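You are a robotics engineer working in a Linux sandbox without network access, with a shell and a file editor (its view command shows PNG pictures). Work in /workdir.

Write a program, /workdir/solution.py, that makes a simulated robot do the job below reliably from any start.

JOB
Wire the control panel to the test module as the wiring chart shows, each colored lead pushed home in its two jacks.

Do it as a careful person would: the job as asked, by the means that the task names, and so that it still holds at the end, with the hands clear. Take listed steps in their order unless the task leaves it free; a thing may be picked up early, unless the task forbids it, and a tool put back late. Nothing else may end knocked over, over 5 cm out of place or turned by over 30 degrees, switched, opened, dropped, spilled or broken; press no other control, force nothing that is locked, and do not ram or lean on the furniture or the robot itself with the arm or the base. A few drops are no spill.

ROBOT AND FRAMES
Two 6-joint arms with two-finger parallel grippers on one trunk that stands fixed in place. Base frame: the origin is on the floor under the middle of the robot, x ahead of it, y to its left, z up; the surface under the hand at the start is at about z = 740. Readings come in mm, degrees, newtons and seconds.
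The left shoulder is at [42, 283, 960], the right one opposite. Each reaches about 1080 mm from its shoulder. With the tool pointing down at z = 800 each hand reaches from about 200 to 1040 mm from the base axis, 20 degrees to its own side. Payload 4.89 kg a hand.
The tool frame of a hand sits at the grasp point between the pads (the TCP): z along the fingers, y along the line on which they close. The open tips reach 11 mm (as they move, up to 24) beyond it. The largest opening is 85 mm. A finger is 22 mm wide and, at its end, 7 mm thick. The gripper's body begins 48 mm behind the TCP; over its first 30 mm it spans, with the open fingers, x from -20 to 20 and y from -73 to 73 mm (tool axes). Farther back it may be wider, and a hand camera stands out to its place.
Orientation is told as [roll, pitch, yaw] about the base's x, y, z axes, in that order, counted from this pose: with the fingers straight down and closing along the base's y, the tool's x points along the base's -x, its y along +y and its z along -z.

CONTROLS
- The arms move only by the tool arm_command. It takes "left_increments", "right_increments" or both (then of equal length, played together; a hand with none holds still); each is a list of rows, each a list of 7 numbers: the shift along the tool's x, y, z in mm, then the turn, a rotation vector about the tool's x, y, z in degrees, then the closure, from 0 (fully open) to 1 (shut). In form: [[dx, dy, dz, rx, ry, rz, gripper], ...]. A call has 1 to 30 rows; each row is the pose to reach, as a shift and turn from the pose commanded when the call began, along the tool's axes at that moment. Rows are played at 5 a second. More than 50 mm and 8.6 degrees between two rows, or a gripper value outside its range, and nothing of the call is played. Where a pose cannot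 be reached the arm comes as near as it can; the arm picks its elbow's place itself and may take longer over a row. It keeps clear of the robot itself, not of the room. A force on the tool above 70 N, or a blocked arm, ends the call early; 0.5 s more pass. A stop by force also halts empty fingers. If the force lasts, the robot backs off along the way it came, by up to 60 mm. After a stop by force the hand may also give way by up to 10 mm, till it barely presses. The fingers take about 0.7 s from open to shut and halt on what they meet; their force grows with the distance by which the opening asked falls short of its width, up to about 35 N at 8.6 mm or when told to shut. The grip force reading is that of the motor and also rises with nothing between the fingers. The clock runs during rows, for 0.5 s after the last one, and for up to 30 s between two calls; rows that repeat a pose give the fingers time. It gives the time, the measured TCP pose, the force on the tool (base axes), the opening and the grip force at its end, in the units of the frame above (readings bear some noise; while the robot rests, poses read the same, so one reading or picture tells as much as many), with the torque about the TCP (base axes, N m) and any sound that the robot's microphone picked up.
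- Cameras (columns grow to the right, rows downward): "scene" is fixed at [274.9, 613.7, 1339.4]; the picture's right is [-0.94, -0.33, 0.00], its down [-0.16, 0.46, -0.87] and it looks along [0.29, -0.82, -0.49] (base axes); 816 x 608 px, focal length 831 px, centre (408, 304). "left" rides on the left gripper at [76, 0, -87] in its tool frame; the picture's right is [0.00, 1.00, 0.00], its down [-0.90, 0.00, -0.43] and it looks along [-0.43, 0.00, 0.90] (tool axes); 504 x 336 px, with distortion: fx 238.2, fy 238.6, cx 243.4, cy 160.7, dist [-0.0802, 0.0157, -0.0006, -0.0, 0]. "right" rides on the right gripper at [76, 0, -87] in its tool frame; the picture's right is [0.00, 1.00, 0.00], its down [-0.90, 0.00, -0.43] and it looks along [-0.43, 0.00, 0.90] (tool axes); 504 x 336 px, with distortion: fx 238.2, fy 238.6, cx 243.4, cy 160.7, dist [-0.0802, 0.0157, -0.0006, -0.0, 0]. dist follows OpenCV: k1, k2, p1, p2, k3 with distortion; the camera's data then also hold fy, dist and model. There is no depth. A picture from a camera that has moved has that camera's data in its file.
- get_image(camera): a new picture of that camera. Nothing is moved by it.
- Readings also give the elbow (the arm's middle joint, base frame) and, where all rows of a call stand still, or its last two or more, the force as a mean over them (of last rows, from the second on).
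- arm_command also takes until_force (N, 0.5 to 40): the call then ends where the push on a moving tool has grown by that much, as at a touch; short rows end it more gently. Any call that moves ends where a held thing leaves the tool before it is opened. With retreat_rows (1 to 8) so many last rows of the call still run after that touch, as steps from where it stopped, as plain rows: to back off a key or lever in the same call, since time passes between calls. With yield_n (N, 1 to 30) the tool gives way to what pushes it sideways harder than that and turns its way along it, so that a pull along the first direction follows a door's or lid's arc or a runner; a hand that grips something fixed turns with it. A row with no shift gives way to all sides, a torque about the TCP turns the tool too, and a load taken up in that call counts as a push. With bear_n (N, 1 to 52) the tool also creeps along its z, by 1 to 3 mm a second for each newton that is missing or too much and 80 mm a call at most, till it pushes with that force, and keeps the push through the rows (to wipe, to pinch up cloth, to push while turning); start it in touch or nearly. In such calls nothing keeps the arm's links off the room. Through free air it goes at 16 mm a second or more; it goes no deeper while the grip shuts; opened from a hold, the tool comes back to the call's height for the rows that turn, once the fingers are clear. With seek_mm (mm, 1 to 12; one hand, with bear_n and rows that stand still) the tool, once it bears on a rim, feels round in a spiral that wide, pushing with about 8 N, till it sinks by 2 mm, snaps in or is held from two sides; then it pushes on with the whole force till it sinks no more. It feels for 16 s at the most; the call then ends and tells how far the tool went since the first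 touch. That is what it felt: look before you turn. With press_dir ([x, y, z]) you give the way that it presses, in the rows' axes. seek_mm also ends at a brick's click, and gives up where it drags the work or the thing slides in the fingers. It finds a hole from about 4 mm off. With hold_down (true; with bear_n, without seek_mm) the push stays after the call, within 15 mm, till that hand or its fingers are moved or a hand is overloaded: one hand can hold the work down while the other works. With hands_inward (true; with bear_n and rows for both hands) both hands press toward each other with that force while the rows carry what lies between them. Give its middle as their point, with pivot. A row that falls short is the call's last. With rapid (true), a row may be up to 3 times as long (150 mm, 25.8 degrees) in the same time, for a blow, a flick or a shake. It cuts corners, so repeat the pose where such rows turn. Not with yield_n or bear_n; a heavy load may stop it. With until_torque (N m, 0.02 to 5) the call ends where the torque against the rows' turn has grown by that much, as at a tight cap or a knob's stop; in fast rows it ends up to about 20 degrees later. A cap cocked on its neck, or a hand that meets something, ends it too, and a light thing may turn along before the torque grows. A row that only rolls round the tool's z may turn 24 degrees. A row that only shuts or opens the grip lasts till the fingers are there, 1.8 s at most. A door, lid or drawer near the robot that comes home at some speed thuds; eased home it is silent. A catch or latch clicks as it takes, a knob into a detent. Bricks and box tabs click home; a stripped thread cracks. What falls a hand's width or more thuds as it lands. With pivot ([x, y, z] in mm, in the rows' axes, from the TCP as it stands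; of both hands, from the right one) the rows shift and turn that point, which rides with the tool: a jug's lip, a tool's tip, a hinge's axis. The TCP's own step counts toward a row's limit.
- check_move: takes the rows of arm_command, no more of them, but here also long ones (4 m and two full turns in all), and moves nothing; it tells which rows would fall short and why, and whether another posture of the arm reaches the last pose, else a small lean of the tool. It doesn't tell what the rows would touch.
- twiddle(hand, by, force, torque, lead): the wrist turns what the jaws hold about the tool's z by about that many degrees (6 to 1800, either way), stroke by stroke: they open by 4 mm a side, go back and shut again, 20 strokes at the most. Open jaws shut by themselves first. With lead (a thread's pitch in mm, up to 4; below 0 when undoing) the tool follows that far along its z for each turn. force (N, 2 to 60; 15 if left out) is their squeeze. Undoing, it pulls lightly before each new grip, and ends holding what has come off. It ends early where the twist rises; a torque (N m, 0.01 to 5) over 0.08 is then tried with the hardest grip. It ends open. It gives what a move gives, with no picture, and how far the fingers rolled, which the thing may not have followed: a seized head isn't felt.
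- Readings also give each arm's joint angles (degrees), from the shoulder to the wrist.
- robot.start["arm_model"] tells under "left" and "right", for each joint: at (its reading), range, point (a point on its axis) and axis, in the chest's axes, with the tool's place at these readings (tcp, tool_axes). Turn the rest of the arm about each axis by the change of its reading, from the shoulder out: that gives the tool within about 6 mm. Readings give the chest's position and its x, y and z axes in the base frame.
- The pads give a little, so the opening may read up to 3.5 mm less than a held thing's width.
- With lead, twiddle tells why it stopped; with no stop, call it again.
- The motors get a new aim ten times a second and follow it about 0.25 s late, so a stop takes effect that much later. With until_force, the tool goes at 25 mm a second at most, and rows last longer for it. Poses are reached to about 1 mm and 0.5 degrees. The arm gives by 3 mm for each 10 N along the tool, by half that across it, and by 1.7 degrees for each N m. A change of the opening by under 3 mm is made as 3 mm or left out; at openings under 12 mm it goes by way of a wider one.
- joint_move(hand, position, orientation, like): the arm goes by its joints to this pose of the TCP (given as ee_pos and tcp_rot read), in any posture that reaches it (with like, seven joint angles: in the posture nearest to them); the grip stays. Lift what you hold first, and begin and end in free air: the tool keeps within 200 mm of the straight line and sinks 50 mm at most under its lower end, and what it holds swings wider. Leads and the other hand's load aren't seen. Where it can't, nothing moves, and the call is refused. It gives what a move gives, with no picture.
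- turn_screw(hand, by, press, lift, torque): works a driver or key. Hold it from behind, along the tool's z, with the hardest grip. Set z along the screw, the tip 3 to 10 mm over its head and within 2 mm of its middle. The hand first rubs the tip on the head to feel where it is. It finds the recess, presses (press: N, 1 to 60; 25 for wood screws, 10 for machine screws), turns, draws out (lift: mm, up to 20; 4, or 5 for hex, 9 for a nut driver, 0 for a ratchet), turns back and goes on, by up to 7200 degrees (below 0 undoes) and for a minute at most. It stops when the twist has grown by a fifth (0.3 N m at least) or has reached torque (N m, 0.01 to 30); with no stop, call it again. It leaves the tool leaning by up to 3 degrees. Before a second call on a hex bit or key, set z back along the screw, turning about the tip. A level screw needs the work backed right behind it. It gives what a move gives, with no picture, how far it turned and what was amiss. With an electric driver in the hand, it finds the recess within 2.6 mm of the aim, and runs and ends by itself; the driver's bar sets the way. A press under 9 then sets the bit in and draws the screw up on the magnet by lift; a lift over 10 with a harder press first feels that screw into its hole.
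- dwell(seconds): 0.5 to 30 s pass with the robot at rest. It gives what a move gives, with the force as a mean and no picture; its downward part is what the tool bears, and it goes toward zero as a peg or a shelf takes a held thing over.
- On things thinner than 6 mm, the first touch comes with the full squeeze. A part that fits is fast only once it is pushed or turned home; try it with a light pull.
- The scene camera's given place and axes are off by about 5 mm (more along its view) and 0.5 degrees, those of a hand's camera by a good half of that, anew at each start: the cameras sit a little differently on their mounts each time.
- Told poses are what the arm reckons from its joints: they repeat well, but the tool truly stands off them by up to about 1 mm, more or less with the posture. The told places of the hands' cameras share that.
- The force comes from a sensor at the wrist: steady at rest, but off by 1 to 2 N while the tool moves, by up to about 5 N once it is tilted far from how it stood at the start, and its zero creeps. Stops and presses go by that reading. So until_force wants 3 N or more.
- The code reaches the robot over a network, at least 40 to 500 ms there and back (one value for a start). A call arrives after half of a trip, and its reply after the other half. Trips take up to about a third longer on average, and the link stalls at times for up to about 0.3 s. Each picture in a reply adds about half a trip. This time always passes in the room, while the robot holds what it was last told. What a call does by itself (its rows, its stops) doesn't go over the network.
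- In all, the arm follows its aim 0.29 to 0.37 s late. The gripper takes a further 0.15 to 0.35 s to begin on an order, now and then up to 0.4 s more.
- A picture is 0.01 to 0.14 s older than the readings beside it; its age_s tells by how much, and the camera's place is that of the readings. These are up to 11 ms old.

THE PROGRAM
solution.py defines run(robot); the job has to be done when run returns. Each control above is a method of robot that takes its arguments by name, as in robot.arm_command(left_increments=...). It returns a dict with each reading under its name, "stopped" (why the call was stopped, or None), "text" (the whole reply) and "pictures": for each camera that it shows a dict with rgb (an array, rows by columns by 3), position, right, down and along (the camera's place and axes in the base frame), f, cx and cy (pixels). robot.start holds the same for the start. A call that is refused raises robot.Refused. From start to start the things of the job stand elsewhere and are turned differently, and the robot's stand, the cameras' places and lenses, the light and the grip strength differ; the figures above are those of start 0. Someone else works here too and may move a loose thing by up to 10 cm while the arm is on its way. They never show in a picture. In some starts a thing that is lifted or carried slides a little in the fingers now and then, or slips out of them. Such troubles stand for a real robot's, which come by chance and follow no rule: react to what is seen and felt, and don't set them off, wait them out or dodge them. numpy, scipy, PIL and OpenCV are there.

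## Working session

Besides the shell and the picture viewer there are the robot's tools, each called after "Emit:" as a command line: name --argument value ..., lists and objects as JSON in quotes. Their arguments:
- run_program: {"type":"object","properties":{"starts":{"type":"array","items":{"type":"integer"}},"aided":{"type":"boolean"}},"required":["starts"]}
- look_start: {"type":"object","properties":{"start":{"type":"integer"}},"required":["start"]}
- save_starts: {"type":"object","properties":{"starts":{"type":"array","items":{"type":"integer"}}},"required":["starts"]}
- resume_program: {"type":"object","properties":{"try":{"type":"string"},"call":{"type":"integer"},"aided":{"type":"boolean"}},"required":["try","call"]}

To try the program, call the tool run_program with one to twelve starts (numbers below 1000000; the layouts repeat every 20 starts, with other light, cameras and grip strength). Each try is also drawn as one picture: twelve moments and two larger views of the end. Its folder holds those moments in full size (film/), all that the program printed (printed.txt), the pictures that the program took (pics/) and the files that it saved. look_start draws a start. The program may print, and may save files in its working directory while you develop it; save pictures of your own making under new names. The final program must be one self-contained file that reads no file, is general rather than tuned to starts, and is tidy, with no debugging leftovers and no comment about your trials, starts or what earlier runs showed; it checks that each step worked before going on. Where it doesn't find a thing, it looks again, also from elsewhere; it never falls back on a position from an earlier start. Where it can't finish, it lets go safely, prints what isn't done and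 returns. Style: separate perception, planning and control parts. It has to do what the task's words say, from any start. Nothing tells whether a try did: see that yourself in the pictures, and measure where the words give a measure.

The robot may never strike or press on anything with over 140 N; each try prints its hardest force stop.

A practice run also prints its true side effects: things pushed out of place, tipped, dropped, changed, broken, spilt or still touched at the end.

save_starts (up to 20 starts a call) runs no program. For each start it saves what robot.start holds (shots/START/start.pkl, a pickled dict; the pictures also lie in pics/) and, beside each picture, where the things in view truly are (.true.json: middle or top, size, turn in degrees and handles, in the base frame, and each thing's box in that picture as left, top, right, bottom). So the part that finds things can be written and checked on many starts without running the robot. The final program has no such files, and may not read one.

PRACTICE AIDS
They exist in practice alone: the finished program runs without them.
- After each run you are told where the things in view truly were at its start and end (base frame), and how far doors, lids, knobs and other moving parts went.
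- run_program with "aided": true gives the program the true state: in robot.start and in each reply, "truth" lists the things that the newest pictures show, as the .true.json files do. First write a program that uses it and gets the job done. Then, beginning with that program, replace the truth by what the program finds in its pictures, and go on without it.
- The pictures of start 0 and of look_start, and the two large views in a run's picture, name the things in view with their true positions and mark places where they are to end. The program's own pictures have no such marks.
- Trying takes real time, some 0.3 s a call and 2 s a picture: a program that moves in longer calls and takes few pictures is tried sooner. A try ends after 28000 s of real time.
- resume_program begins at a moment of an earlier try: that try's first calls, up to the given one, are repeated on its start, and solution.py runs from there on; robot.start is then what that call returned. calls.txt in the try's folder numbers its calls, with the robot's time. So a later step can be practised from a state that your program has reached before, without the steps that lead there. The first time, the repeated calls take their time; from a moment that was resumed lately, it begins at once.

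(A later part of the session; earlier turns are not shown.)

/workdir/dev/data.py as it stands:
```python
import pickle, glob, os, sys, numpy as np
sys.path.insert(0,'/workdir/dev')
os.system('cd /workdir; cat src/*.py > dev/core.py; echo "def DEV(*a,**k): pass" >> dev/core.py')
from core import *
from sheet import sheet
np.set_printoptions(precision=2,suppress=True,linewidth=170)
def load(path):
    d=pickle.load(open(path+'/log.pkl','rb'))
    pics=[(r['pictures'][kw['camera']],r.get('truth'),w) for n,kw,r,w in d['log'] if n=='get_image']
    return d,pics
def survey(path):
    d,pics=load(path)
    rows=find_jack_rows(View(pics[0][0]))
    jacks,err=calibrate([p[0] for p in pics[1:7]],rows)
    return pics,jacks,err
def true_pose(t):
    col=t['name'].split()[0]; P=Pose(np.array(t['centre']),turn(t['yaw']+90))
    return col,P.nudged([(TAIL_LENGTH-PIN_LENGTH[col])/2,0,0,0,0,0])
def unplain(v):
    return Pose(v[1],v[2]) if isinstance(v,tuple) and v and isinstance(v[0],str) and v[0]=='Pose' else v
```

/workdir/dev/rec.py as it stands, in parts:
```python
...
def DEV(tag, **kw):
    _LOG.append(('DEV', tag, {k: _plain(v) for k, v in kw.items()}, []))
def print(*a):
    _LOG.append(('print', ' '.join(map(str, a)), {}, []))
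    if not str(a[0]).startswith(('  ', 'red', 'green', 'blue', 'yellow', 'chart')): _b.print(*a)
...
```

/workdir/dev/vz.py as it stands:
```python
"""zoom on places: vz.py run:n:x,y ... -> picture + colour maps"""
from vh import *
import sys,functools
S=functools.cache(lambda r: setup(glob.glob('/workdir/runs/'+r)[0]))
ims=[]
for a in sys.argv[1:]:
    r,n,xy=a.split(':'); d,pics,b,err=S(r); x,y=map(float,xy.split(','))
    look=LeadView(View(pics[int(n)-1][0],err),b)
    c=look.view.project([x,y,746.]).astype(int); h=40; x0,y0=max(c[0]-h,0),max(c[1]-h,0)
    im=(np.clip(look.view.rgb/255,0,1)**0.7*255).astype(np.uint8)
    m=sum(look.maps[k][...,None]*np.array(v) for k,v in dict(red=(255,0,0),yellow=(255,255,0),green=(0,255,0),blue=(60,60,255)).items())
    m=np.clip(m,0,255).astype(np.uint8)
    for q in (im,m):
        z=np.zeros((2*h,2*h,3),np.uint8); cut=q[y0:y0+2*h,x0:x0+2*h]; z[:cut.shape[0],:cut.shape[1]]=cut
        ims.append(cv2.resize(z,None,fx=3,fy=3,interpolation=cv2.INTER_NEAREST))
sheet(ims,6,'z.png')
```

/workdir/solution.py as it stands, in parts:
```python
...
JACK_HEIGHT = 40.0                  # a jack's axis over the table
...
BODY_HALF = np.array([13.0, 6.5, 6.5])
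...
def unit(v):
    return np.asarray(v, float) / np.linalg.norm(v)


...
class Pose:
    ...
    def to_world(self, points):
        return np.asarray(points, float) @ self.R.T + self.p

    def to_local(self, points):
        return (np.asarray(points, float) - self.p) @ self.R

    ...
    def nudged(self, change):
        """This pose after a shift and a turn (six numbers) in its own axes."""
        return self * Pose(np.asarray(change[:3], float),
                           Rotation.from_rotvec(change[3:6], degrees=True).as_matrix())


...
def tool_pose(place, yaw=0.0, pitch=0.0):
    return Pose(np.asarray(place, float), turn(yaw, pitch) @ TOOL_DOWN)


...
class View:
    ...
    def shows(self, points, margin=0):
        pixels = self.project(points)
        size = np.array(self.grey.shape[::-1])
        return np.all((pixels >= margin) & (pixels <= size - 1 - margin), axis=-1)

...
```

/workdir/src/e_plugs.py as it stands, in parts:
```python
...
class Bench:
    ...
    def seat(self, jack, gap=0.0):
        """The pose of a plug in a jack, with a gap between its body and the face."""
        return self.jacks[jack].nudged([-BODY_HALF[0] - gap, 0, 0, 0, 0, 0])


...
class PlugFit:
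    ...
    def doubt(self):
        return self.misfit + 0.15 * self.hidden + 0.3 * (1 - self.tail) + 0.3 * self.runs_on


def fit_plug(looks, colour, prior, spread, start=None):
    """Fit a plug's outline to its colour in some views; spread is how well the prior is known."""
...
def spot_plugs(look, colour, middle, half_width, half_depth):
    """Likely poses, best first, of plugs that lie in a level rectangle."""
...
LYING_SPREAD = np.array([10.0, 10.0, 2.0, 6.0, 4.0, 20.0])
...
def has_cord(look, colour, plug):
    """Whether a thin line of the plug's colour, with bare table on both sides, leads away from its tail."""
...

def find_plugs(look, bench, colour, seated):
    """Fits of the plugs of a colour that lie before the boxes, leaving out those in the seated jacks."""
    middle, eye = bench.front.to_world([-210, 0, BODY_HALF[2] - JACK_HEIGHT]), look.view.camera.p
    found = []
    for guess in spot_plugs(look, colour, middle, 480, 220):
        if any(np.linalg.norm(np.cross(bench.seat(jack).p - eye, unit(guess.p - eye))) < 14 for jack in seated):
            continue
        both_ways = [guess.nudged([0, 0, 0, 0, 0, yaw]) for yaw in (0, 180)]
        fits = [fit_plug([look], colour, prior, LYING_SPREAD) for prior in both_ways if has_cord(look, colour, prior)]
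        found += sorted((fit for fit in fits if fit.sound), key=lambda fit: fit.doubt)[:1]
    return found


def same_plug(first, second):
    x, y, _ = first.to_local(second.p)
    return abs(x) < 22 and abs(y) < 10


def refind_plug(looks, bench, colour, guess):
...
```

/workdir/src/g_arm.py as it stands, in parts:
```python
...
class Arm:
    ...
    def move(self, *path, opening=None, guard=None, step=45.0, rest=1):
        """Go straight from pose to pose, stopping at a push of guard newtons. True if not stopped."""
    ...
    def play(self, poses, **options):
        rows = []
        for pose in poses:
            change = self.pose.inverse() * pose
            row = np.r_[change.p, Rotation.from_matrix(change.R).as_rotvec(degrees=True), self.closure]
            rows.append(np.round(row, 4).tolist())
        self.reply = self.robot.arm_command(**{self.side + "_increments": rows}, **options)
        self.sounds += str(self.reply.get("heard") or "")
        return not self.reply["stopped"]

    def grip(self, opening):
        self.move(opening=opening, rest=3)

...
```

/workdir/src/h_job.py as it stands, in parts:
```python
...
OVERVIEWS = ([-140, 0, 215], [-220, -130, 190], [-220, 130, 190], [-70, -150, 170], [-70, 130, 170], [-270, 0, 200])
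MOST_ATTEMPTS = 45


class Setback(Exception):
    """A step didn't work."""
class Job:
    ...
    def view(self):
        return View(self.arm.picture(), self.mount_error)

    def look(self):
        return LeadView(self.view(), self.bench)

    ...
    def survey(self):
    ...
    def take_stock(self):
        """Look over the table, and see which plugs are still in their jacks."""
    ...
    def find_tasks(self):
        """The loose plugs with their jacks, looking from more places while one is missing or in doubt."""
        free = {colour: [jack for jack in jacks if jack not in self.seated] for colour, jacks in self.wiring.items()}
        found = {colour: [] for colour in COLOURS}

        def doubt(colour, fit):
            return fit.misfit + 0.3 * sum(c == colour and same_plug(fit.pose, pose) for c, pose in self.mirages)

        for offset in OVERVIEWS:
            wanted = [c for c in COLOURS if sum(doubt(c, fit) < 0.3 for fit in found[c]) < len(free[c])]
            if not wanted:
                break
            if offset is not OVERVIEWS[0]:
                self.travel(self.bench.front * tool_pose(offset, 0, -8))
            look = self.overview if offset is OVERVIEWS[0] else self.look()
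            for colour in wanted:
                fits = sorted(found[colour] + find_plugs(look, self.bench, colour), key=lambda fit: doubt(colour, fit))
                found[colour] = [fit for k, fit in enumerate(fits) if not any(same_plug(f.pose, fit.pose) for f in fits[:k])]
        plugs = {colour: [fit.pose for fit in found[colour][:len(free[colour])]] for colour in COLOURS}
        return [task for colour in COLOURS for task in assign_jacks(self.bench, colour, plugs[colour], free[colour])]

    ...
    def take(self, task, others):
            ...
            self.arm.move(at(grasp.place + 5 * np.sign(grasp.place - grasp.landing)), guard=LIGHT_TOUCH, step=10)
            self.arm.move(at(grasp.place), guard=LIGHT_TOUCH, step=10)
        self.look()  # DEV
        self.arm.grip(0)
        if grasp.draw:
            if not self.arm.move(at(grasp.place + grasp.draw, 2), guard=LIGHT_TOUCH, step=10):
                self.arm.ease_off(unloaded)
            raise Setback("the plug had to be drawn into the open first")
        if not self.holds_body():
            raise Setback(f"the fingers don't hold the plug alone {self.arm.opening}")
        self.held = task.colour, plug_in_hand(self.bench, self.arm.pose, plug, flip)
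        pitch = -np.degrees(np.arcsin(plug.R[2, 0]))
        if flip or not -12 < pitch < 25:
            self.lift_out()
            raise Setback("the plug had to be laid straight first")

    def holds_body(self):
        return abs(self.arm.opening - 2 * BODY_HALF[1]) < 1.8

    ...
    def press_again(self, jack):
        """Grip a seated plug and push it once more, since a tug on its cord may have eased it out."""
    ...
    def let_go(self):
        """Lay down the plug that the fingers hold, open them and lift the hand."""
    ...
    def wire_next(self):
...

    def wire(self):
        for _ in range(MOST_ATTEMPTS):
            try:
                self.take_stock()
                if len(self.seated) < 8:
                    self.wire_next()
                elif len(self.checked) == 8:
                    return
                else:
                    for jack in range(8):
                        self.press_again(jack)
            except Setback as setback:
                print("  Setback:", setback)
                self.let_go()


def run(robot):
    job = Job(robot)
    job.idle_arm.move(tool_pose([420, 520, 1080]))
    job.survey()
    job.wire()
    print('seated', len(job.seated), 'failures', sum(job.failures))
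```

```bash
cd /workdir && python - <<'EOF'
p='src/e_plugs.py'; s=open(p).read()
old=s[s.index('def find_plugs('):s.index('def same_plug')]
new='''def find_plugs(look, bench, colour, seated):
    """Fits of the plugs of a colour that lie before the boxes, leaving out those in the seated jacks."""
    eye = look.view.camera.p

    def is_loose(plug):
        x, y, _ = bench.front.to_local(plug.p)
        off_sight_line = [np.linalg.norm(np.cross(bench.seat(jack).p - eye, unit(plug.p - eye))) for jack in seated]
        return (x < -6 or abs(y) > bench.half_width) and min(off_sight_line, default=np.inf) > 14

    found = []
    for guess in spot_plugs(look, colour, bench.front.to_world([-210, 0, BODY_HALF[2] - JACK_HEIGHT]), 480, 220):
        both_ways = [guess.nudged([0, 0, 0, 0, 0, yaw]) for yaw in (0, 180) if is_loose(guess)]
        fits = [fit_plug([look], colour, prior, LYING_SPREAD) for prior in both_ways if has_cord(look, colour, prior)]
        found += sorted((fit for fit in fits if fit.sound and is_loose(fit.pose)), key=lambda fit: fit.doubt)[:1]
    return found


'''
s=s.replace(old,new)
open(p,'w').write(s)

p='src/g_arm.py'; s=open(p).read()
s=s.replace('''        self.reply = self.robot.arm_command(**{self.side + "_increments": rows}, **options)
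''','''        try:
            self.reply = self.robot.arm_command(**{self.side + "_increments": rows}, **options)
        except self.robot.Refused as refusal:
            print("A move was refused:", refusal)
            return False
''')
open(p,'w').write(s)

p='src/h_job.py'; s=open(p).read()
s=s.replace('''            return fit.misfit + 0.3 * sum(''','''            return fit.doubt + 0.3 * sum(''')
s=s.replace('''                fits = sorted(found[colour] + find_plugs(look, self.bench, colour), key=lambda fit: doubt(colour, fit))
''','''                fits = found[colour] + find_plugs(look, self.bench, colour, self.seated)
                fits.sort(key=lambda fit: doubt(colour, fit))
''')
s=s.replace('''        if not self.holds_body():
            raise Setback(f"the fingers don't hold the plug alone {self.arm.opening}")
''','''        if not self.holds_body():
            print('  width', self.arm.opening)  # DEV
            if self.arm.opening < 2 * BODY_HALF[1]:
                self.mirages.append((task.colour, plug))
            raise Setback("the fingers don't hold the plug alone")
''')
old=s[s.index('    def wire(self):'):]
new='''    def wire(self):
        """Put in plug after plug, then press them all once more. True if all are found home."""
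        for _ in range(MOST_ATTEMPTS):
            try:
                self.take_stock()
                if len(self.seated) < 8:
                    self.wire_next()
                elif len(self.checked) == 8:
                    return True
                else:
                    for jack in range(8):
                        self.press_again(jack)
            except Setback as setback:
                print("  Setback:", setback)
                self.let_go()
        return False

    def report(self):
        for colour, jacks in self.wiring.items():
            loose = sum(jack not in self.seated for jack in jacks)
            if loose:
                print(f"Not done: {loose} of the {colour} lead's plugs could not be put in.")
        if len(self.seated) == 8:
            print("Not done: the last check that all plugs are fully home.")


def run(robot):
    job = Job(robot)
    job.idle_arm.move(tool_pose(PARKING_PLACE))
    try:
        job.survey()
    except Setback as setback:
        print(f"Not done: nothing is wired, since {setback}.")
        return
    if job.wire():
        print("All four leads are plugged in as the chart shows.")
    else:
        job.report()
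    print('seated', len(job.seated), 'failures', sum(job.failures), job.arm.reply['time_s'])  # DEV
'''
s=s.replace(old,new)
s=s.replace('MOST_ATTEMPTS = 45\n','MOST_ATTEMPTS = 45\nPARKING_PLACE = [420, 520, 1080]    # for the left hand\n')
open(p,'w').write(s)
EOF
cat src/*.py dev/rec.py > solution.py && python -c "import ast;ast.parse(open('solution.py').read())" && python -m pyflakes solution.py 2>/dev/null | head
```

```text
(no output)
```

Emit:
run_program --starts '[1,2,10]' --aided true

```text
start 1: the program ran to its end; ended at 629 s after 247 calls; force stops 0; side effects: none; picture: runs/010_start1/film.png
truly, at the start (base frame, mm): green lead middle [448.0, 160.0, 743.0]; green plug middle [560.0, 193.0, 746.0], turned -87.0 degrees; green plug middle [563.0, 136.0, 746.0], turned -89.0 degrees; red lead middle [417.0, 80.0, 743.0]; red plug middle [533.0, 91.0, 746.0], turned -97.0 degrees; red plug middle [520.0, 36.0, 746.0], turned -104.0 degrees; yellow lead middle [442.0, -61.0, 743.0]; yellow plug middle [551.0, -23.0, 746.0], turned -85.0 degrees; yellow plug middle [556.0, -81.0, 746.0], turned -85.0 degrees; blue lead middle [454.0, -224.0, 743.0]; blue plug middle [557.0, -168.0, 746.0], turned -76.0 degrees; blue plug middle [571.0, -224.0, 746.0], turned -76.0 degrees; stone abutment middle [650.0, 385.0, 770.0], turned -90.0 degrees; track signal middle [585.0, 420.0, 781.0], turned 180.0 degrees; short stone pier middle [740.0, 375.0, 774.0], turned -90.0 degrees; girder span middle [647.0, 480.0, 750.0], turned -90.0 degrees
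truly, at the end (base frame, mm): green lead middle [530.0, 43.0, 760.0]; green plug middle [634.0, 137.0, 780.0], turned -90.0 degrees; green plug middle [633.0, -51.0, 780.0], turned -90.0 degrees; red lead middle [551.0, 42.0, 766.0]; red plug middle [631.0, 185.0, 780.0], turned -90.0 degrees; red plug middle [631.0, -99.0, 780.0], turned -90.0 degrees; yellow lead middle [551.0, -52.0, 764.0]; yellow plug middle [631.0, 89.0, 780.0], turned -90.0 degrees; yellow plug middle [631.0, -195.0, 780.0], turned -90.0 degrees; blue lead middle [533.0, -43.0, 757.0]; blue plug middle [634.0, 41.0, 780.0], turned -90.0 degrees; blue plug middle [633.0, -147.0, 780.0], turned -90.0 degrees; track signal middle [585.0, 420.0, 781.0], turned 180.0 degrees; bridge track middle [585.0, 555.0, 745.0], turned -90.0 degrees; wiring chart middle [873.0, 11.0, 885.0], turned -90.0 degrees; girder span middle [647.0, 480.0, 750.0], turned -90.0 degrees
All four leads are plugged in as the chart shows.
seated 8 failures 0 628.5
cpu 41.2

start 2: the program ran to its end; ended at 2260 s after 1075 calls; force stops 0; side effects: lc shell tipped; lc shell was pushed out of place; lc shell came off; picture: runs/010_start2/film.png
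truly, at the start (base frame, mm): green lead middle [461.0, 189.0, 743.0]; green plug middle [574.0, 223.0, 746.0], turned -87.0 degrees; green plug middle [576.0, 165.0, 746.0], turned -87.0 degrees; red lead middle [515.0, 41.0, 744.0]; red plug middle [612.0, 109.0, 746.0], turned -68.0 degrees; red plug middle [627.0, 53.0, 746.0], turned -68.0 degrees; yellow lead middle [497.0, -28.0, 743.0]; yellow plug middle [601.0, 4.0, 746.0], turned -90.0 degrees; yellow plug middle [616.0, -44.0, 746.0], turned -88.0 degrees; blue lead middle [527.0, -99.0, 743.0]; blue plug middle [643.0, -83.0, 746.0], turned -96.0 degrees; blue plug middle [637.0, -141.0, 746.0], turned -96.0 degrees; new decoder middle [610.0, -305.0, 755.0], turned -90.0 degrees; antistatic pad middle [610.0, -305.0, 746.0], turned -90.0 degrees; stone abutment middle [700.0, 435.0, 770.0], turned -90.0 degrees; track signal middle [635.0, 470.0, 781.0], turned 180.0 degrees
truly, at the end (base frame, mm): green lead middle [606.0, 86.0, 773.0]; green plug middle [684.0, 187.0, 780.0], turned -90.0 degrees; green plug middle [681.0, -1.0, 780.0], turned -88.0 degrees; red lead middle [601.0, 157.0, 753.0]; red plug middle [620.0, 333.0, 746.0], turned -149.0 degrees; red plug middle [651.0, 1.0, 750.0], turned -99.0 degrees; yellow lead middle [643.0, -12.0, 777.0]; yellow plug middle [681.0, 137.0, 780.0], turned -85.0 degrees; yellow plug middle [681.0, -144.0, 780.0], turned -94.0 degrees; blue lead middle [587.0, -12.0, 761.0]; blue plug middle [683.0, 90.0, 780.0], turned -89.0 degrees; blue plug middle [680.0, -97.0, 780.0], turned -90.0 degrees; stone abutment middle [700.0, 435.0, 770.0], turned -90.0 degrees; track signal middle [635.0, 470.0, 781.0], turned 180.0 degrees; short stone pier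 middle [790.0, 425.0, 774.0], turned -90.0 degrees; girder span middle [697.0, 530.0, 750.0], turned -90.0 degrees
Not done: 2 of the red lead's plugs could not be put in.
seated 6 failures 38 2259.5
cpu 350.5

start 10: the program ran to its end; ended at 696 s after 281 calls; force stops 0; side effects: none; picture: runs/010_start10/film.png
truly, at the start (base frame, mm): green lead middle [472.0, 58.0, 743.0]; green plug middle [577.0, 110.0, 746.0], turned -78.0 degrees; green plug middle [589.0, 53.0, 746.0], turned -78.0 degrees; red lead middle [534.0, -16.0, 743.0]; red plug middle [649.0, -7.0, 746.0], turned -100.0 degrees; red plug middle [639.0, -64.0, 746.0], turned -100.0 degrees; yellow lead middle [539.0, -187.0, 743.0]; yellow plug middle [651.0, -168.0, 746.0], turned -91.0 degrees; yellow plug middle [650.0, -226.0, 746.0], turned -91.0 degrees; blue lead middle [416.0, -226.0, 742.0]; blue plug middle [533.0, -229.0, 746.0], turned -106.0 degrees; blue plug middle [518.0, -285.0, 746.0], turned -106.0 degrees; new decoder middle [610.0, -455.0, 755.0], turned -90.0 degrees; antistatic pad middle [610.0, -455.0, 746.0], turned -90.0 degrees; track signal middle [635.0, 320.0, 781.0], turned 180.0 degrees; stone abutment middle [700.0, 285.0, 770.0], turned -90.0 degrees
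truly, at the end (base frame, mm): green lead middle [629.0, -46.0, 765.0]; green plug middle [684.0, 37.0, 780.0], turned -90.0 degrees; green plug middle [683.0, -151.0, 779.0], turned -90.0 degrees; red lead middle [614.0, -52.0, 762.0]; red plug middle [681.0, 85.0, 780.0], turned -90.0 degrees; red plug middle [681.0, -199.0, 780.0], turned -90.0 degrees; yellow lead middle [662.0, -140.0, 781.0]; yellow plug middle [681.0, -11.0, 780.0], turned -90.0 degrees; yellow plug middle [681.0, -295.0, 780.0], turned -90.0 degrees; blue lead middle [578.0, -155.0, 761.0]; blue plug middle [680.0, -60.0, 780.0], turned -89.0 degrees; blue plug middle [683.0, -247.0, 780.0], turned -90.0 degrees; wiring chart middle [928.0, -99.0, 885.0], turned -89.0 degrees; bridge track middle [635.0, 455.0, 745.0], turned -90.0 degrees; new decoder middle [610.0, -455.0, 755.0], turned -90.0 degrees; track signal middle [635.0, 320.0, 781.0], turned 180.0 degrees
All four leads are plugged in as the chart shows.
seated 8 failures 1 695.7
cpu 64.4
```

```bash
cd /workdir && python dev/show.py 010_start2 all; python dev/show.py 010_start10; python dev/show.py 010_start1/; cat dev/loosen.py; python dev/loosen.py 010_start10
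```

```text
== 010_start2
   seated 6 failures 38 2259.5
   10 r0 (613,108,22°) G-5,-5,26,1.5,0
   16 y2 (599,27,-28°) G19,-5,19,1.5,13.8 !descent stopped [0.7 0.5 5.6] !fingers came down on something
   20 y2 (600,29,-29°) G15,-5,19,1.5,13.7 !descent stopped [-0.1 -0.2  5.6] H25:x-6.3 p0.5 f0.94 w13.3 !plug has slid in fingers
   26 y2 (620,130,0°) G3,3,26,1.5,-38.4 !plug had to be drawn into open first
   31 g4 (575,164,3°) G-5,-5,26,1.5,0
   43 y7 (617,-42,-24°) G-5,-5,26,1.5,0 P7.4>0.7,0.4,-0.3 snap
   51 b3 (643,-84,-8°) G-5,-5,26,1.5,0 P9.7>0.4,0.3,-0.2 snap
   62 b6 (599,-121,-48°) G-5,-5,26,2,36 !again 2.6 !again 2.0 P12.7>4.5,0.2,0.4 snap
   68 r5 (661,-13,-28°) !plug isn't where it was seen
   104 y2 (620,118,51°) G-5,-5,26,1.5,0
   115 r5 (656,-10,-66°) G-41,-41,19,3.2,109.5 !plug had to be drawn into open first
   165 r5 (661,-5,-73°) G-65,-5,26,4.1,999 !plug can't be reached
   174 r5 (683,242,1°) G-37,-37,26,34.1,39 !plug had to be drawn into open first !missing 0 !pressed 0  [ 4.6  0.1 -1.1] 20.7
   184 r5 (556,152,-143°) !plug isn't where it was seen !missing 0 !pressed 0  [ 2.   0.6 -0.5] 20.7
   193 r5 (560,155,-144°) !plug isn't where it was seen !missing 0 !not pressed 0
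   202 r5 (662,-0,-67°) G-41,-41,19,4,138.6 !plug had to be drawn into open first !missing 0 !not pressed 0
   247 r5 (647,29,-60°) G-21,-5,19,5,55.2 !plug was held back or lost on its way !missing 0 !not pressed 0
   253 r5 (646,17,-32°) G-13,-5,26,7.2,26 !plug was held back or lost on its way !missing 0
   258 r0 (621,332,119°) G-5,-5,26,1.5,2 !width 0.0 !fingers don't hold plug alone
   278 r0 (605,226,46°) !plug isn't where it was seen
   287 r0 (621,332,119°) G-5,-5,26,1.5,0 !width 0.0 !fingers don't hold plug alone
   297 r0 (607,227,47°) !plug isn't where it was seen
   306 r0 (621,332,119°) G3,3,26,1.5,-38.4 !plug had to be drawn into open first
   316 r0 (621,332,120°) G-5,-5,26,1.5,2 !width 0.0 !fingers don't hold plug alone
   326 r0 (604,225,46°) !plug isn't where it was seen
   344 r0 (621,332,119°) G-5,-5,26,1.5,2 !width 0.0 !fingers don't hold plug alone
   364 r0 (608,229,48°) !plug isn't where it was seen
   373 r0 (621,332,119°) G-5,-5,26,1.5,0 !width 0.0 !fingers don't hold plug alone
   393 r0 (604,225,46°) !plug isn't where it was seen !Not done: 2 of red lead's plugs could not be put in.
== 010_start10
   seated 8 failures 1 695.7
   10 r0 (648,-8,-9°) G-5,-5,26,1.5,0 P7.4>0.6,0.7,0.1 snap
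   16 y7 (648,-226,-2°) G-5,-5,26,1.5,0 P8.7>0.9,0.8,0 snap
   28 b6 (514,-284,-15°) G-5,-5,26,1.5,0 P9.9>0.5,0.4,-0.3 snap
   40 r5 (672,-85,24°) G-29,-29,26,1.5,39.2 !plug had to be drawn into open first
   45 r5 (647,-101,12°) G-5,-5,26,1.5,0 P8.9>0.6,0.5,-0.1 snap
   54 g1 (587,107,90°) G-5,-5,26,1.5,0 P9.4>1.2,0.5,0 snap
   63 b3 (569,-178,40°) G-33,-5,19,1.5,15.8 H68:x2.2 p-11.7 f0.86 w13.1 P14.8>-6.1,0.4,0.1 snap !missing 4 !not pressed 4 !missing 5 !All four leads are plugged in as chart shows.
"""which steps moved a seated plug"""
import pickle,sys,glob,numpy as np
for path in sorted(glob.glob('/workdir/runs/'+sys.argv[1]+'*')):
    d=pickle.load(open(path+'/log.pkl','rb')); seen={}; n=0; ops=[]
    for l in d['log']:
        if l[0]=='arm_command':
            w=[w for w in l[3] if w not in('play','move','<genexpr>','grip')]
            if w and w[0] not in('travel',): ops.append((n,w[0],bool(l[2]['stopped']),round(float(np.linalg.norm(l[2]['right_contact_force'])),1)))
        if l[0]!='get_image': continue
        n+=1
        for t in l[2].get('truth',[]):
            if not t['name'].endswith('plug') or 'carry' in l[3] or abs(t['centre'][2]-780)>3.5: continue
            key=(t['name'],round(t['centre'][1]/48.0*1.0) if False else next((k[1] for k in seen if k[0]==t['name'] and abs(k[1]-t['centre'][1])<10),t['centre'][1]))
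            if key in seen and abs(t['centre'][0]-seen[key][0])>1.5:
                print(path[14:],key,'x',seen[key][0],'->',t['centre'][0],t['yaw'],'pics',seen[key][1],n,[o for o in ops if o[0]>=seen[key][1] and (o[2] or o[3]>2.5)][:4]); seen[key]=(t['centre'][0],n)
            seen[key]=(seen.get(key,(t['centre'][0],))[0],n)Traceback (most recent call last):
  File "/workdir/dev/show.py", line 5, in <module>
    d=pickle.load(open(path+'/log.pkl','rb')); print('==',path[14:]); n=0; rows=[]
                  ~~~~^^^^^^^^^^^^^^^^^^^^^^
NotADirectoryError: [Errno 20] Not a directory: '/workdir/runs/010_start1/calls.txt/log.pkl'
```

View /workdir/runs/010_start2/film.png

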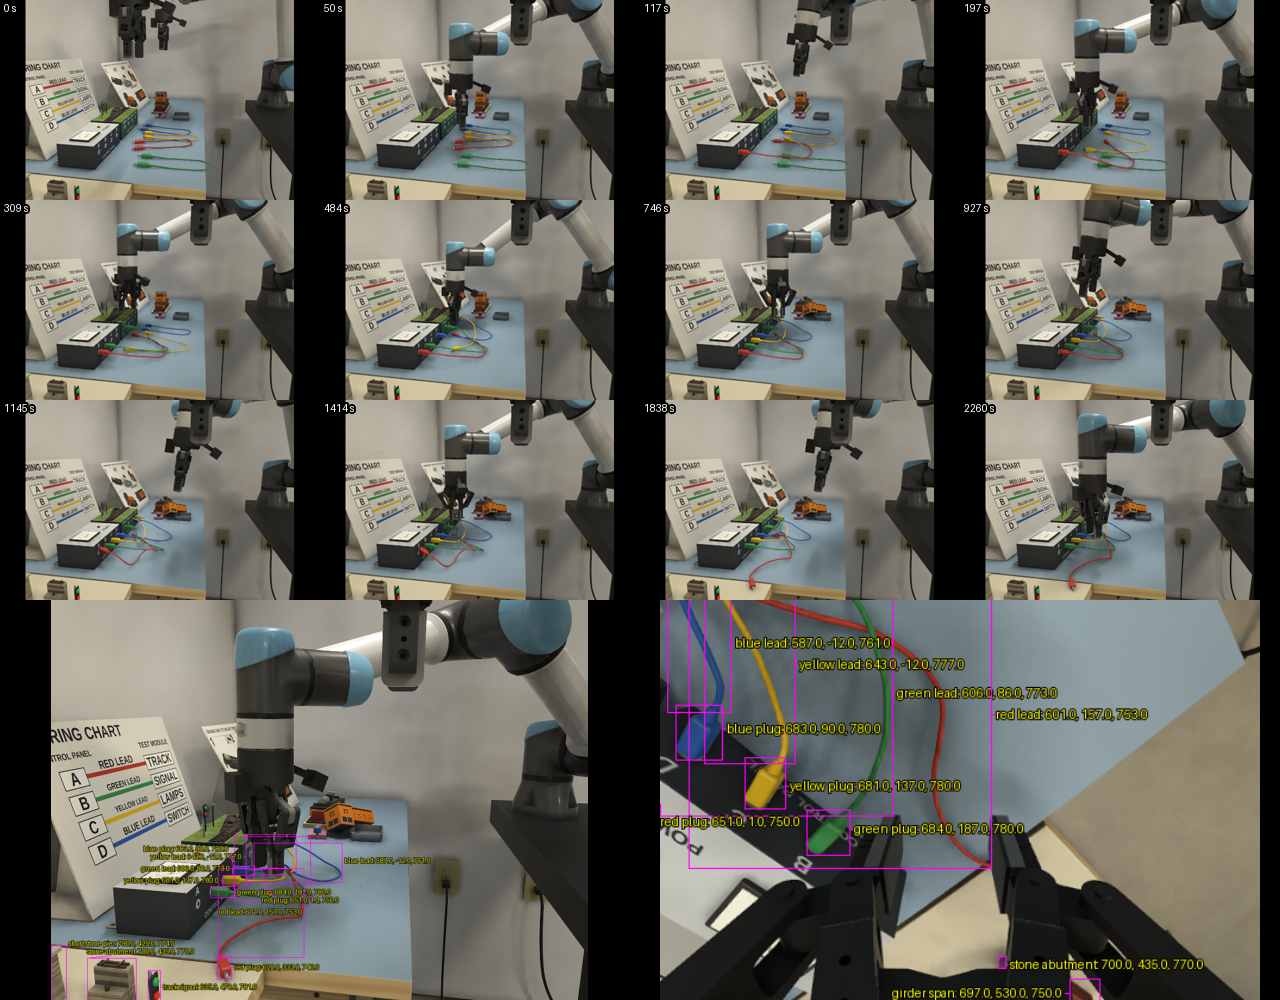

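```bash
cd /workdir && cat dev/calls.py; cat dev/vp.py dev/vm.py dev/vt.py; python - <<'EOF'
import pickle,numpy as np
d=pickle.load(open('runs/010_start2/log.pkl','rb')); n=0; last={}
for l in d['log']:
    if l[0]=='get_image':
        n+=1
        for t in l[2].get('truth',[]):
            if 'l' in t['name'] and ('loco' in t['name'] or 'shell' in t['name']):
                k=(np.round(t['centre']).tolist(),t['yaw'])
                if last.get(t['name'])!=k: print(n,t['name'],k,t['size'] if 'size' in t else '',tm)
                last[t['name']]=k
    if l[0]=='arm_command':
        tm=l[2]['time_s']
        if 480<tm<750 and (l[2].get('heard') or l[2]['stopped']): print('   ',n,tm,l[3][2:4],l[2].get('heard'),l[2]['stopped'],l[2]['right_ee_pos'])
EOF
```

```text
"""usage: calls.py run firstpic lastpic"""
import pickle,sys,glob
path=glob.glob('/workdir/runs/'+sys.argv[1])[0]; d=pickle.load(open(path+'/log.pkl','rb')); n=0;c=0
for l in d['log']:
    if l[0]=='get_image': n+=1
    if l[0] in('get_image','arm_command'): c+=1
    if int(sys.argv[2])<=n<=int(sys.argv[3]):
        if l[0]=='arm_command':
            r=l[2]; print(c,r['time_s'],[w for w in l[3] if w not in('play','move','<genexpr>')][:2],r['right_ee_pos'],r['right_tcp_rot'],r['right_contact_force'],r['right_grip_width'],(r['stopped'] or '')[:12],(r['stopped'] or '')[29:75],r.get('heard',''))
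        elif l[0]=='get_image': print(c,'pic',n)
        elif l[0]=='print': print('   >',l[1][:120])
"""usage: vp.py run cols n n n ... (1-based picture numbers)"""
from data import *
path=glob.glob('/workdir/runs/'+sys.argv[1])[0]; d,pics=load(path)
ks=[int(a) for a in sys.argv[3:]]
sheet([pics[k-1][0]['rgb'] for k in ks],int(sys.argv[2]),'z.png',1.0,ks)
"""usage: vm.py cols scale run:n,n,n run:n,n"""
from data import *
ims=[];tags=[]
for a in sys.argv[3:]:
    r,ks=a.split(':'); d,pics=load(glob.glob('/workdir/runs/'+r)[0])
    for k in ks.split(','):
        ims.append(pics[min(int(k),len(pics))-1][0]['rgb'][:250]); tags.append(r[4:]+' '+k)
sheet(ims,int(sys.argv[1]),'z.png',float(sys.argv[2]),tags)
"""usage: vt.py run picture_numbers(after 3 views)... : shows the take events"""
from data import *
def cordplot(ev,size=336):
    plug=level(unplain(ev['plug'])); c=ev['cords']; g=ev['grasp']
    im=np.full((size,230,3),255,np.uint8); s=2.0
    def px(x,y): return (int(115+y*s),int(185+x*s))
    L=plug.to_local(c)
    for (x,y,z),zz in sorted(zip(L.tolist(),c[:,2]),key=lambda t:t[1]):
        col=cv2.applyColorMap(np.uint8([[np.clip((zz-740)*10,0,255)]]),cv2.COLORMAP_JET)[0,0][::-1]
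        cv2.circle(im,px(x,y),2,tuple(int(v) for v in col),-1)
    cv2.rectangle(im,px(-13,-6.5),px(13,6.5),(0,0,0),1); cv2.line(im,px(-24,0),px(26,0),(0,0,0),1)
    if g:
        for at,col in ((g['landing'],(255,0,255)),(g['place'],(0,0,0))):
            for sg in (-1,1): cv2.rectangle(im,px(at-11,sg*g['opening']/2),px(at+11,sg*(g['opening']/2+8)),col,1)
    return im
if __name__=='__main__':
    path=glob.glob('/workdir/runs/'+sys.argv[1])[0]; want=[int(a) for a in sys.argv[2:]]
    d,pics=load(path); n=0; rows=[]
    for l in d['log']:
        if l[0]=='get_image': n+=1
        if l[0]=='DEV' and l[1]=='take' and n in want:
            ims=[pics[k][0]['rgb'][:,60:-60] for k in (n-3,n-1,n,min(n+1,len(pics)-1))]
            rows.append(np.hstack(ims[:2]+[cordplot(l[2])]+ims[2:]))
    cv2.imwrite('z.png',np.vstack(rows)[:,:,::-1])
48 locomotive shell ([630.0, -470.0, 819.0], -90.0) [131.0, 56.0, 57.0] 333.4
    67 484.4 ['insert', 'wire_next'] snap None [680.8, -97.2, 799.7]
    67 488.9 ['move', 'rise'] None stopped in row 1 (right hand): the force on the tool changed by as much as was asked; the commanded pose now lies on the row's line, as far along as the tool got [683.1, -97.6, 810.5]
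96 locomotive shell ([643.0, -471.0, 822.0], -91.0) [131.0, 56.0, 57.0] 612.8
96 locomotive chassis ([636.0, -472.0, 789.0], -91.0) [167.0, 56.0, 54.0] 612.8
96 locomotive leaflet ([844.0, -470.0, 873.0], -90.0) [420.0, 193.0, 265.0] 612.8
97 locomotive shell ([627.0, -471.0, 820.0], -90.0) [131.0, 56.0, 57.0] 616.1
97 locomotive chassis ([628.0, -472.0, 786.0], -90.0) [167.0, 56.0, 54.0] 616.1
    97 619.6 ['move', 'go'] pop None [653.6, -410.5, 849.4]
98 locomotive shell ([631.0, -437.0, 821.0], -91.0) [131.0, 56.0, 57.0] 619.6
98 locomotive chassis ([630.0, -468.0, 789.0], -90.0) [167.0, 56.0, 54.0] 619.6
100 locomotive shell ([538.0, -339.0, 773.0], -132.0) [131.0, 56.0, 57.0] 630.6
    109 682.6 ['move', 'insert'] None stopped in row 7 (right hand): the force on the tool changed by as much as was asked; the commanded pose now lies on the row's line, as far along as the tool got [669.6, 138.5, 799.0]
    109 687.8 ['insert', 'wire_next'] snap stopped in row 10 (right hand): it sank and bears again, or is held from two sides; the commanded pose is now the measured one [677.6, 138.5, 798.8]
    119 737.3 ['move', 'take'] None stopped in row 3 (right hand): the force on the tool changed by as much as was asked; the commanded pose now lies on the row's line, as far along as the tool got [635.7, 34.4, 767.9]
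```

```bash
cd /workdir && python dev/calls.py 010_start2 66 104 | grep -v ' pic ' | cut -c1-200 | head -70; cd dev; python vm.py 4 0.75 010_start2:16,26,43,51,62,68,69,70,96,97,98,104
```

```text
197 460.1 ['grip', 'take'] [633.7, -137.3, 766.7] [0.1, 0.2, -27.1] [-0.1, -0.3, 0.5] 13.3   
198 463.8 ['move_plug', 'lift_out'] [622.7, -132.3, 818.7] [0.1, 0.2, -27.1] [-0.2, -0.3, -1.0] 13.3   
199 466.5 ['move_plug', 'carry'] [610.4, -97.4, 819.1] [-0.1, 0.1, -0.3] [-0.1, -0.8, 0.0] 13.3   
   >   held [-2.1  0.2 -0. ] [-0.3 -2.4  0.5] [0.9  0.11 1.  ] 13.3
201 470.8 ['move_plug', 'insert'] [653.9, -97.9, 800.0] [0.0, -0.3, 0.2] [-0.6, -0.9, 0.5] 13.3   
202 472.2 ['move_plug', 'insert'] [657.9, -97.5, 799.2] [-0.1, 0.2, 0.2] [-0.2, -0.5, 0.4] 13.3   
203 474.3 ['insert', 'wire_next'] [664.0, -97.7, 799.6] [0.2, 0.4, -0.2] [-0.4, -0.6, 0.6] 13.3 stopped in r : the force on the tool changed by as much as  
204 478.2 ['press', 'insert'] [674.3, -97.6, 800.4] [0.2, 1.2, -0.2] [-2.3, -0.7, 1.4] 12.9 stopped in r ): it sank and bears again, or is held from tw 
   >   again 2.6
205 481.1 ['press', 'insert'] [675.3, -97.6, 800.7] [0.2, 2.4, 0.0] [-24.0, 0.9, 3.1] 12.9   
   >   again 2.0
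206 484.4 ['press', 'insert'] [680.8, -97.2, 799.7] [-0.8, -0.7, -0.5] [-32.1, 0.4, -0.9] 13.3   snap
   >   push 12.7 [4.5 0.2 0.4] [-0.8 -0.7 -0.4] True
207 487.3 ['grip', 'insert'] [679.7, -96.9, 799.5] [-0.7, -0.7, -0.6] [-1.6, 1.8, 0.7] 26.3   
208 488.9 ['rise', 'travel'] [683.1, -97.6, 810.5] [-0.7, -2.5, -0.3] [-3.5, -0.5, 2.6] 25.9 stopped in r : the force on the tool changed by as much as  
209 490.4 ['ease_off', 'rise'] [678.4, -99.0, 810.5] [-0.7, -2.8, -0.5] [0.6, -0.7, 0.7] 25.9   
210 493.3 ['rise', 'travel'] [679.9, -98.5, 852.1] [-0.7, -2.7, -0.5] [0.3, -0.3, 0.1] 25.9   
211 495.9 ['go', 'travel'] [558.7, 43.3, 995.8] [0.2, -8.2, 0.1] [0.6, -0.5, 0.1] 85.1   
   > red 5 [661. -13. 746.] -28 2 495.9
213 501.0 ['go', 'travel'] [695.7, -1.0, 857.7] [-0.2, -0.1, -27.8] [0.2, -0.5, 0.4] 60.3   
215 503.6 ['go', 'travel'] [655.8, -60.9, 858.4] [-0.1, -0.1, -27.8] [0.0, 0.0, 0.4] 60.3   
217 506.5 ['go', 'travel'] [650.3, -5.7, 843.8] [0.1, 0.2, -29.3] [0.4, -0.5, 1.0] 40.3   
   >   Setback: the plug isn't where it was seen
219 509.0 ['rise', 'let_go'] [650.5, -5.5, 852.3] [0.1, 0.2, -29.3] [0.7, -0.4, 0.6] 40.3   
220 511.4 ['go', 'travel'] [554.8, 44.1, 994.3] [0.0, -8.3, -0.2] [0.3, -0.8, 0.4] 85.1   
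222 516.5 ['go', 'travel'] [476.7, -85.8, 970.5] [0.0, -7.8, -0.2] [0.1, -0.1, 0.3] 85.1   
224 520.5 ['go', 'travel'] [474.1, 174.1, 969.2] [-0.1, -7.8, 0.3] [0.1, -0.6, 0.9] 85.1   
226 524.9 ['go', 'travel'] [625.7, -105.8, 950.4] [0.1, -8.2, 0.0] [0.4, -0.2, 0.5] 85.1   
228 529.4 ['go', 'travel'] [626.3, 174.8, 949.4] [0.1, -8.2, 0.0] [0.1, -0.7, 0.4] 85.1   
230 533.9 ['go', 'travel'] [426.1, 44.9, 981.2] [-0.1, -7.9, -0.4] [0.3, -1.2, 0.4] 85.1   
   > red 5 [658. -11. 746.] -31 2 533.9
232 538.1 ['go', 'travel'] [695.6, -2.2, 857.4] [0.0, 0.2, -31.1] [0.0, -1.1, 0.7] 59.9   
234 540.5 ['go', 'travel'] [651.7, -59.0, 858.1] [-0.1, -0.2, -30.6] [0.4, -0.5, 0.4] 59.9   
236 543.2 ['go', 'travel'] [649.6, -5.9, 843.9] [-0.1, -0.1, -29.5] [0.1, -0.5, 0.7] 40.0   
   >   Setback: the plug isn't where it was seen
238 545.7 ['rise', 'let_go'] [649.7, -6.1, 851.9] [0.0, -0.1, -29.5] [0.0, -0.8, -0.1] 40.0   
239 548.1 ['go', 'travel'] [556.2, 43.9, 994.9] [0.1, -7.8, -0.2] [0.2, -0.5, 0.4] 84.7   
241 553.1 ['go', 'travel'] [476.1, -86.3, 969.7] [-0.1, -8.0, 0.4] [0.6, -0.4, 0.8] 84.7   
243 557.1 ['go', 'travel'] [477.4, 174.6, 970.5] [0.1, -8.2, -0.1] [0.0, -0.7, 0.8] 84.7   
245 561.6 ['go', 'travel'] [624.6, -106.1, 949.6] [0.1, -7.7, -0.1] [0.5, 0.0, 0.7] 84.7   
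247 565.7 ['go', 'travel'] [626.1, 174.3, 949.2] [0.1, -8.1, -0.1] [0.0, -0.9, 0.7] 84.7   
249 570.4 ['go', 'travel'] [426.0, 44.7, 980.0] [-0.1, -8.1, -0.1] [0.8, -0.4, 0.5] 84.7   
   > red 5 [658. -11. 747.] -31 2 570.4
251 574.5 ['go', 'travel'] [696.0, -2.9, 857.2] [-0.2, -0.2, -31.3] [-0.3, -0.2, 0.6] 59.9   
253 576.9 ['go', 'travel'] [651.2, -59.3, 858.8] [0.1, 0.0, -30.5] [0.3, 0.1, 0.6] 59.9   
255 579.6 ['go', 'travel'] [650.0, -5.0, 843.7] [0.1, 0.1, -29.5] [0.2, -1.4, 1.0] 40.0   
   >   Setback: the plug isn't where it was seen
257 582.1 ['rise', 'let_go'] [649.8, -5.1, 852.0] [0.1, 0.1, -29.5] [0.4, -0.4, 0.2] 40.0   
258 584.5 ['go', 'travel'] [555.9, 43.4, 994.5] [0.1, -7.8, 0.1] [0.0, -0.9, 0.6] 85.1   
260 589.4 ['go', 'travel'] [475.8, -85.5, 970.2] [-0.2, -8.0, 0.2] [0.4, 0.0, 0.9] 85.1   
262 593.5 ['go', 'travel'] [477.0, 174.7, 969.6] [0.0, -7.9, -0.4] [0.1, -0.7, 0.8] 85.1   
264 597.8 ['go', 'travel'] [626.6, -105.2, 950.7] [0.0, -8.0, 0.1] [0.1, -0.8, 1.1] 85.1   
266 602.0 ['go', 'travel'] [625.9, 174.4, 950.5] [0.0, -8.0, 0.1] [-0.1, -0.6, 0.6] 85.1   
268 607.4 ['go', 'travel'] [425.2, 44.1, 979.2] [0.0, -8.0, 0.1] [0.2, -0.2, 0.7] 85.1   
   > red 5 [ 660. -417.  746.] -47 2 607.4
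270 612.8 ['go', 'travel'] [694.6, -429.5, 858.2] [0.2, 0.0, -46.8] [-0.2, 1.3, 3.4] 62.9   
272 616.1 ['go', 'travel'] [639.3, -459.8, 857.8] [0.3, 0.0, -46.4] [2.6, -1.2, 1.5] 60.7   
274 619.6 ['go', 'travel'] [653.6, -410.5, 849.4] [-0.9, -0.5, -46.6] [-3.1, -1.8, 14.9] 42.2   pop
   >   Setback: the plug isn't where it was seen
276 622.3 ['rise', 'let_go'] [653.5, -410.5, 849.6] [-0.8, -0.3, -46.6] [-2.7, -2.5, 10.7] 41.4   
277 626.0 ['go', 'travel'] [554.9, 43.8, 994.4] [0.5, -8.2, -0.1] [0.1, -0.3, 0.3] 85.1   
279 630.6 ['go', 'travel'] [475.6, -85.8, 970.1] [0.2, -7.9, 0.0] [0.6, -0.2, 0.5] 85.1   
281 634.7 ['go', 'travel'] [476.5, 174.1, 968.8] [-0.1, -8.2, -0.2] [0.3, -0.4, 0.1] 85.1   
283 638.9 ['go', 'travel'] [626.3, -105.5, 950.1] [-0.1, -8.2, -0.2] [-0.5, 0.1, 0.6] 85.1   
285 643.2 ['go', 'travel'] [624.6, 174.1, 950.0] [-0.2, -7.8, 0.1] [-0.2, -0.2, 0.4] 85.1   
287 648.5 ['go', 'travel'] [426.7, 43.9, 979.5] [0.2, -7.7, 0.1] [0.4, -0.3, 0.8] 85.1   
   > yellow 2 [620. 118. 746.] 51 2 648.5
289 652.9 ['go', 'travel'] [622.6, 191.3, 858.6] [-0.1, -0.2, 50.4] [0.0, -0.2, 0.3] 60.3   
```

View /workdir/dev/z.png

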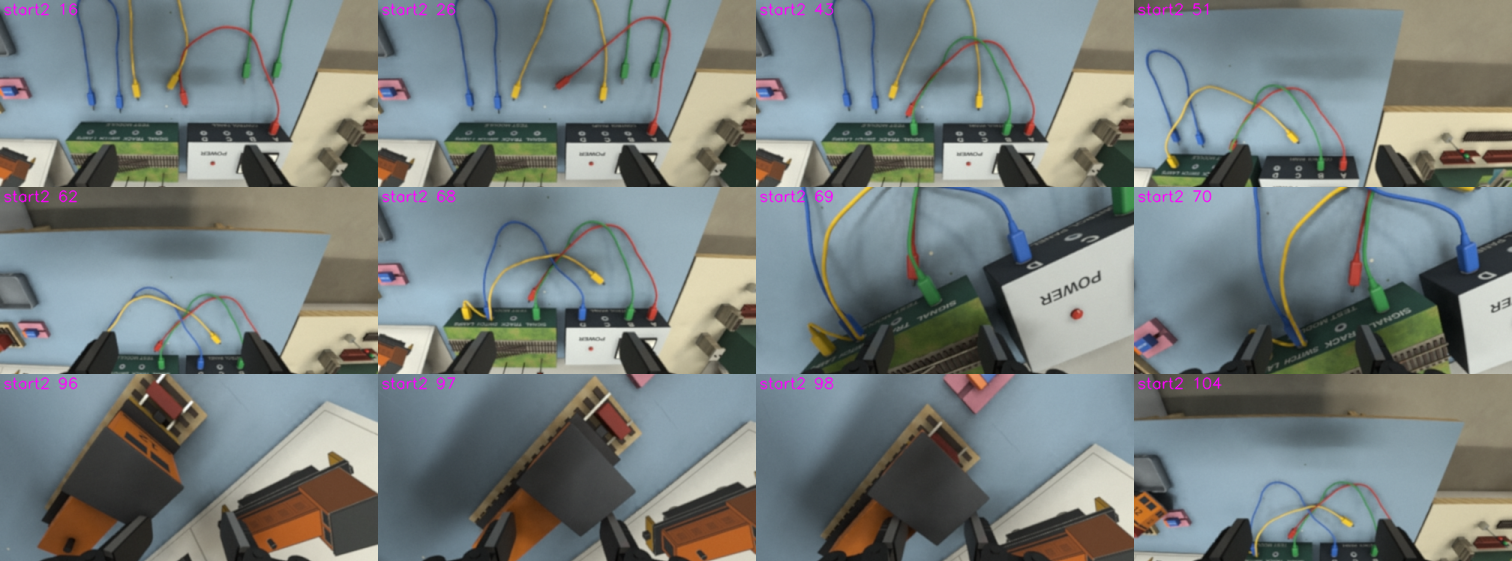

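```bash
cd /workdir && python - <<'EOF'
import pickle,numpy as np
d=pickle.load(open('runs/010_start2/log.pkl','rb')); n=0; last={}
for l in d['log']:
    if l[0]=='get_image': n+=1
    if l[0]=='DEV' and l[1]=='take' and n<260: print(n,l[2]['task']['colour'],l[2]['task']['jack'],l[2]['plug'][1].round(),l[2]['grasp'] and {k:round(float(v),1) for k,v in l[2]['grasp'].items()})
EOF
cd dev; python vt.py 010_start2 19 29 118 128
```

```text
13 red 0 [613. 108. 747.] {'landing': -5.0, 'place': -5.0, 'opening': 26.0, 'tips': 741.4, 'draw': 0.0}
19 yellow 2 [599.  27. 746.] {'landing': 19.0, 'place': -5.0, 'opening': 19.0, 'tips': 741.4, 'draw': 0.0}
23 yellow 2 [600.  29. 747.] {'landing': 15.0, 'place': -5.0, 'opening': 19.0, 'tips': 741.4, 'draw': 0.0}
29 yellow 2 [621. 130. 746.] {'landing': 3.0, 'place': 3.0, 'opening': 26.0, 'tips': 741.4, 'draw': 16.0}
34 green 4 [575. 164. 746.] {'landing': -5.0, 'place': -5.0, 'opening': 26.0, 'tips': 741.4, 'draw': 0.0}
40 green 1 [577. 220. 747.] {'landing': -5.0, 'place': -5.0, 'opening': 19.0, 'tips': 741.4, 'draw': 0.0}
46 yellow 7 [617. -42. 746.] {'landing': -5.0, 'place': -5.0, 'opening': 26.0, 'tips': 741.4, 'draw': 0.0}
54 blue 3 [642. -83. 747.] {'landing': -5.0, 'place': -5.0, 'opening': 26.0, 'tips': 741.4, 'draw': 0.0}
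65 blue 6 [ 638. -140.  748.] {'landing': -5.0, 'place': -5.0, 'opening': 26.0, 'tips': 741.9, 'draw': 0.0}
107 yellow 2 [621. 119. 746.] {'landing': -5.0, 'place': -5.0, 'opening': 26.0, 'tips': 741.4, 'draw': 0.0}
118 red 5 [656. -11. 749.] {'landing': -41.0, 'place': -41.0, 'opening': 19.0, 'tips': 743.0, 'draw': -44.0}
128 red 5 [679. 235. 780.] {'landing': -37.0, 'place': -37.0, 'opening': 26.0, 'tips': 774.3, 'draw': -40.0}
138 red 5 [655. -10. 749.] {'landing': -37.0, 'place': -37.0, 'opening': 19.0, 'tips': 743.4, 'draw': -40.0}
148 red 5 [655.  -9. 749.] {'landing': -37.0, 'place': -37.0, 'opening': 19.0, 'tips': 743.2, 'draw': -40.0}
158 red 5 [658.  -7. 749.] {'landing': -41.0, 'place': -41.0, 'opening': 19.0, 'tips': 742.9, 'draw': -44.0}
168 red 5 [659.  -6. 750.] None
177 red 5 [682. 234. 780.] {'landing': -37.0, 'place': -37.0, 'opening': 26.0, 'tips': 774.0, 'draw': -40.0}
205 red 5 [660.  -1. 750.] {'landing': -41.0, 'place': -41.0, 'opening': 19.0, 'tips': 743.9, 'draw': -44.0}
215 red 5 [659.  -1. 750.] {'landing': -41.0, 'place': -41.0, 'opening': 19.0, 'tips': 744.4, 'draw': -44.0}
225 red 5 [659.  -1. 751.] {'landing': -41.0, 'place': -41.0, 'opening': 19.0, 'tips': 745.1, 'draw': -44.0}
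235 red 5 [660.  -1. 750.] {'landing': -41.0, 'place': -41.0, 'opening': 19.0, 'tips': 744.4, 'draw': -44.0}
245 red 5 [658.  -1. 750.] {'landing': -33.0, 'place': -33.0, 'opening': 19.0, 'tips': 744.3, 'draw': -36.0}
250 red 5 [645.  30. 751.] {'landing': -21.0, 'place': -5.0, 'opening': 19.0, 'tips': 744.9, 'draw': 0.0}
256 red 5 [641.  15. 753.] {'landing': -13.0, 'place': -5.0, 'opening': 26.0, 'tips': 747.0, 'draw': 0.0}
```

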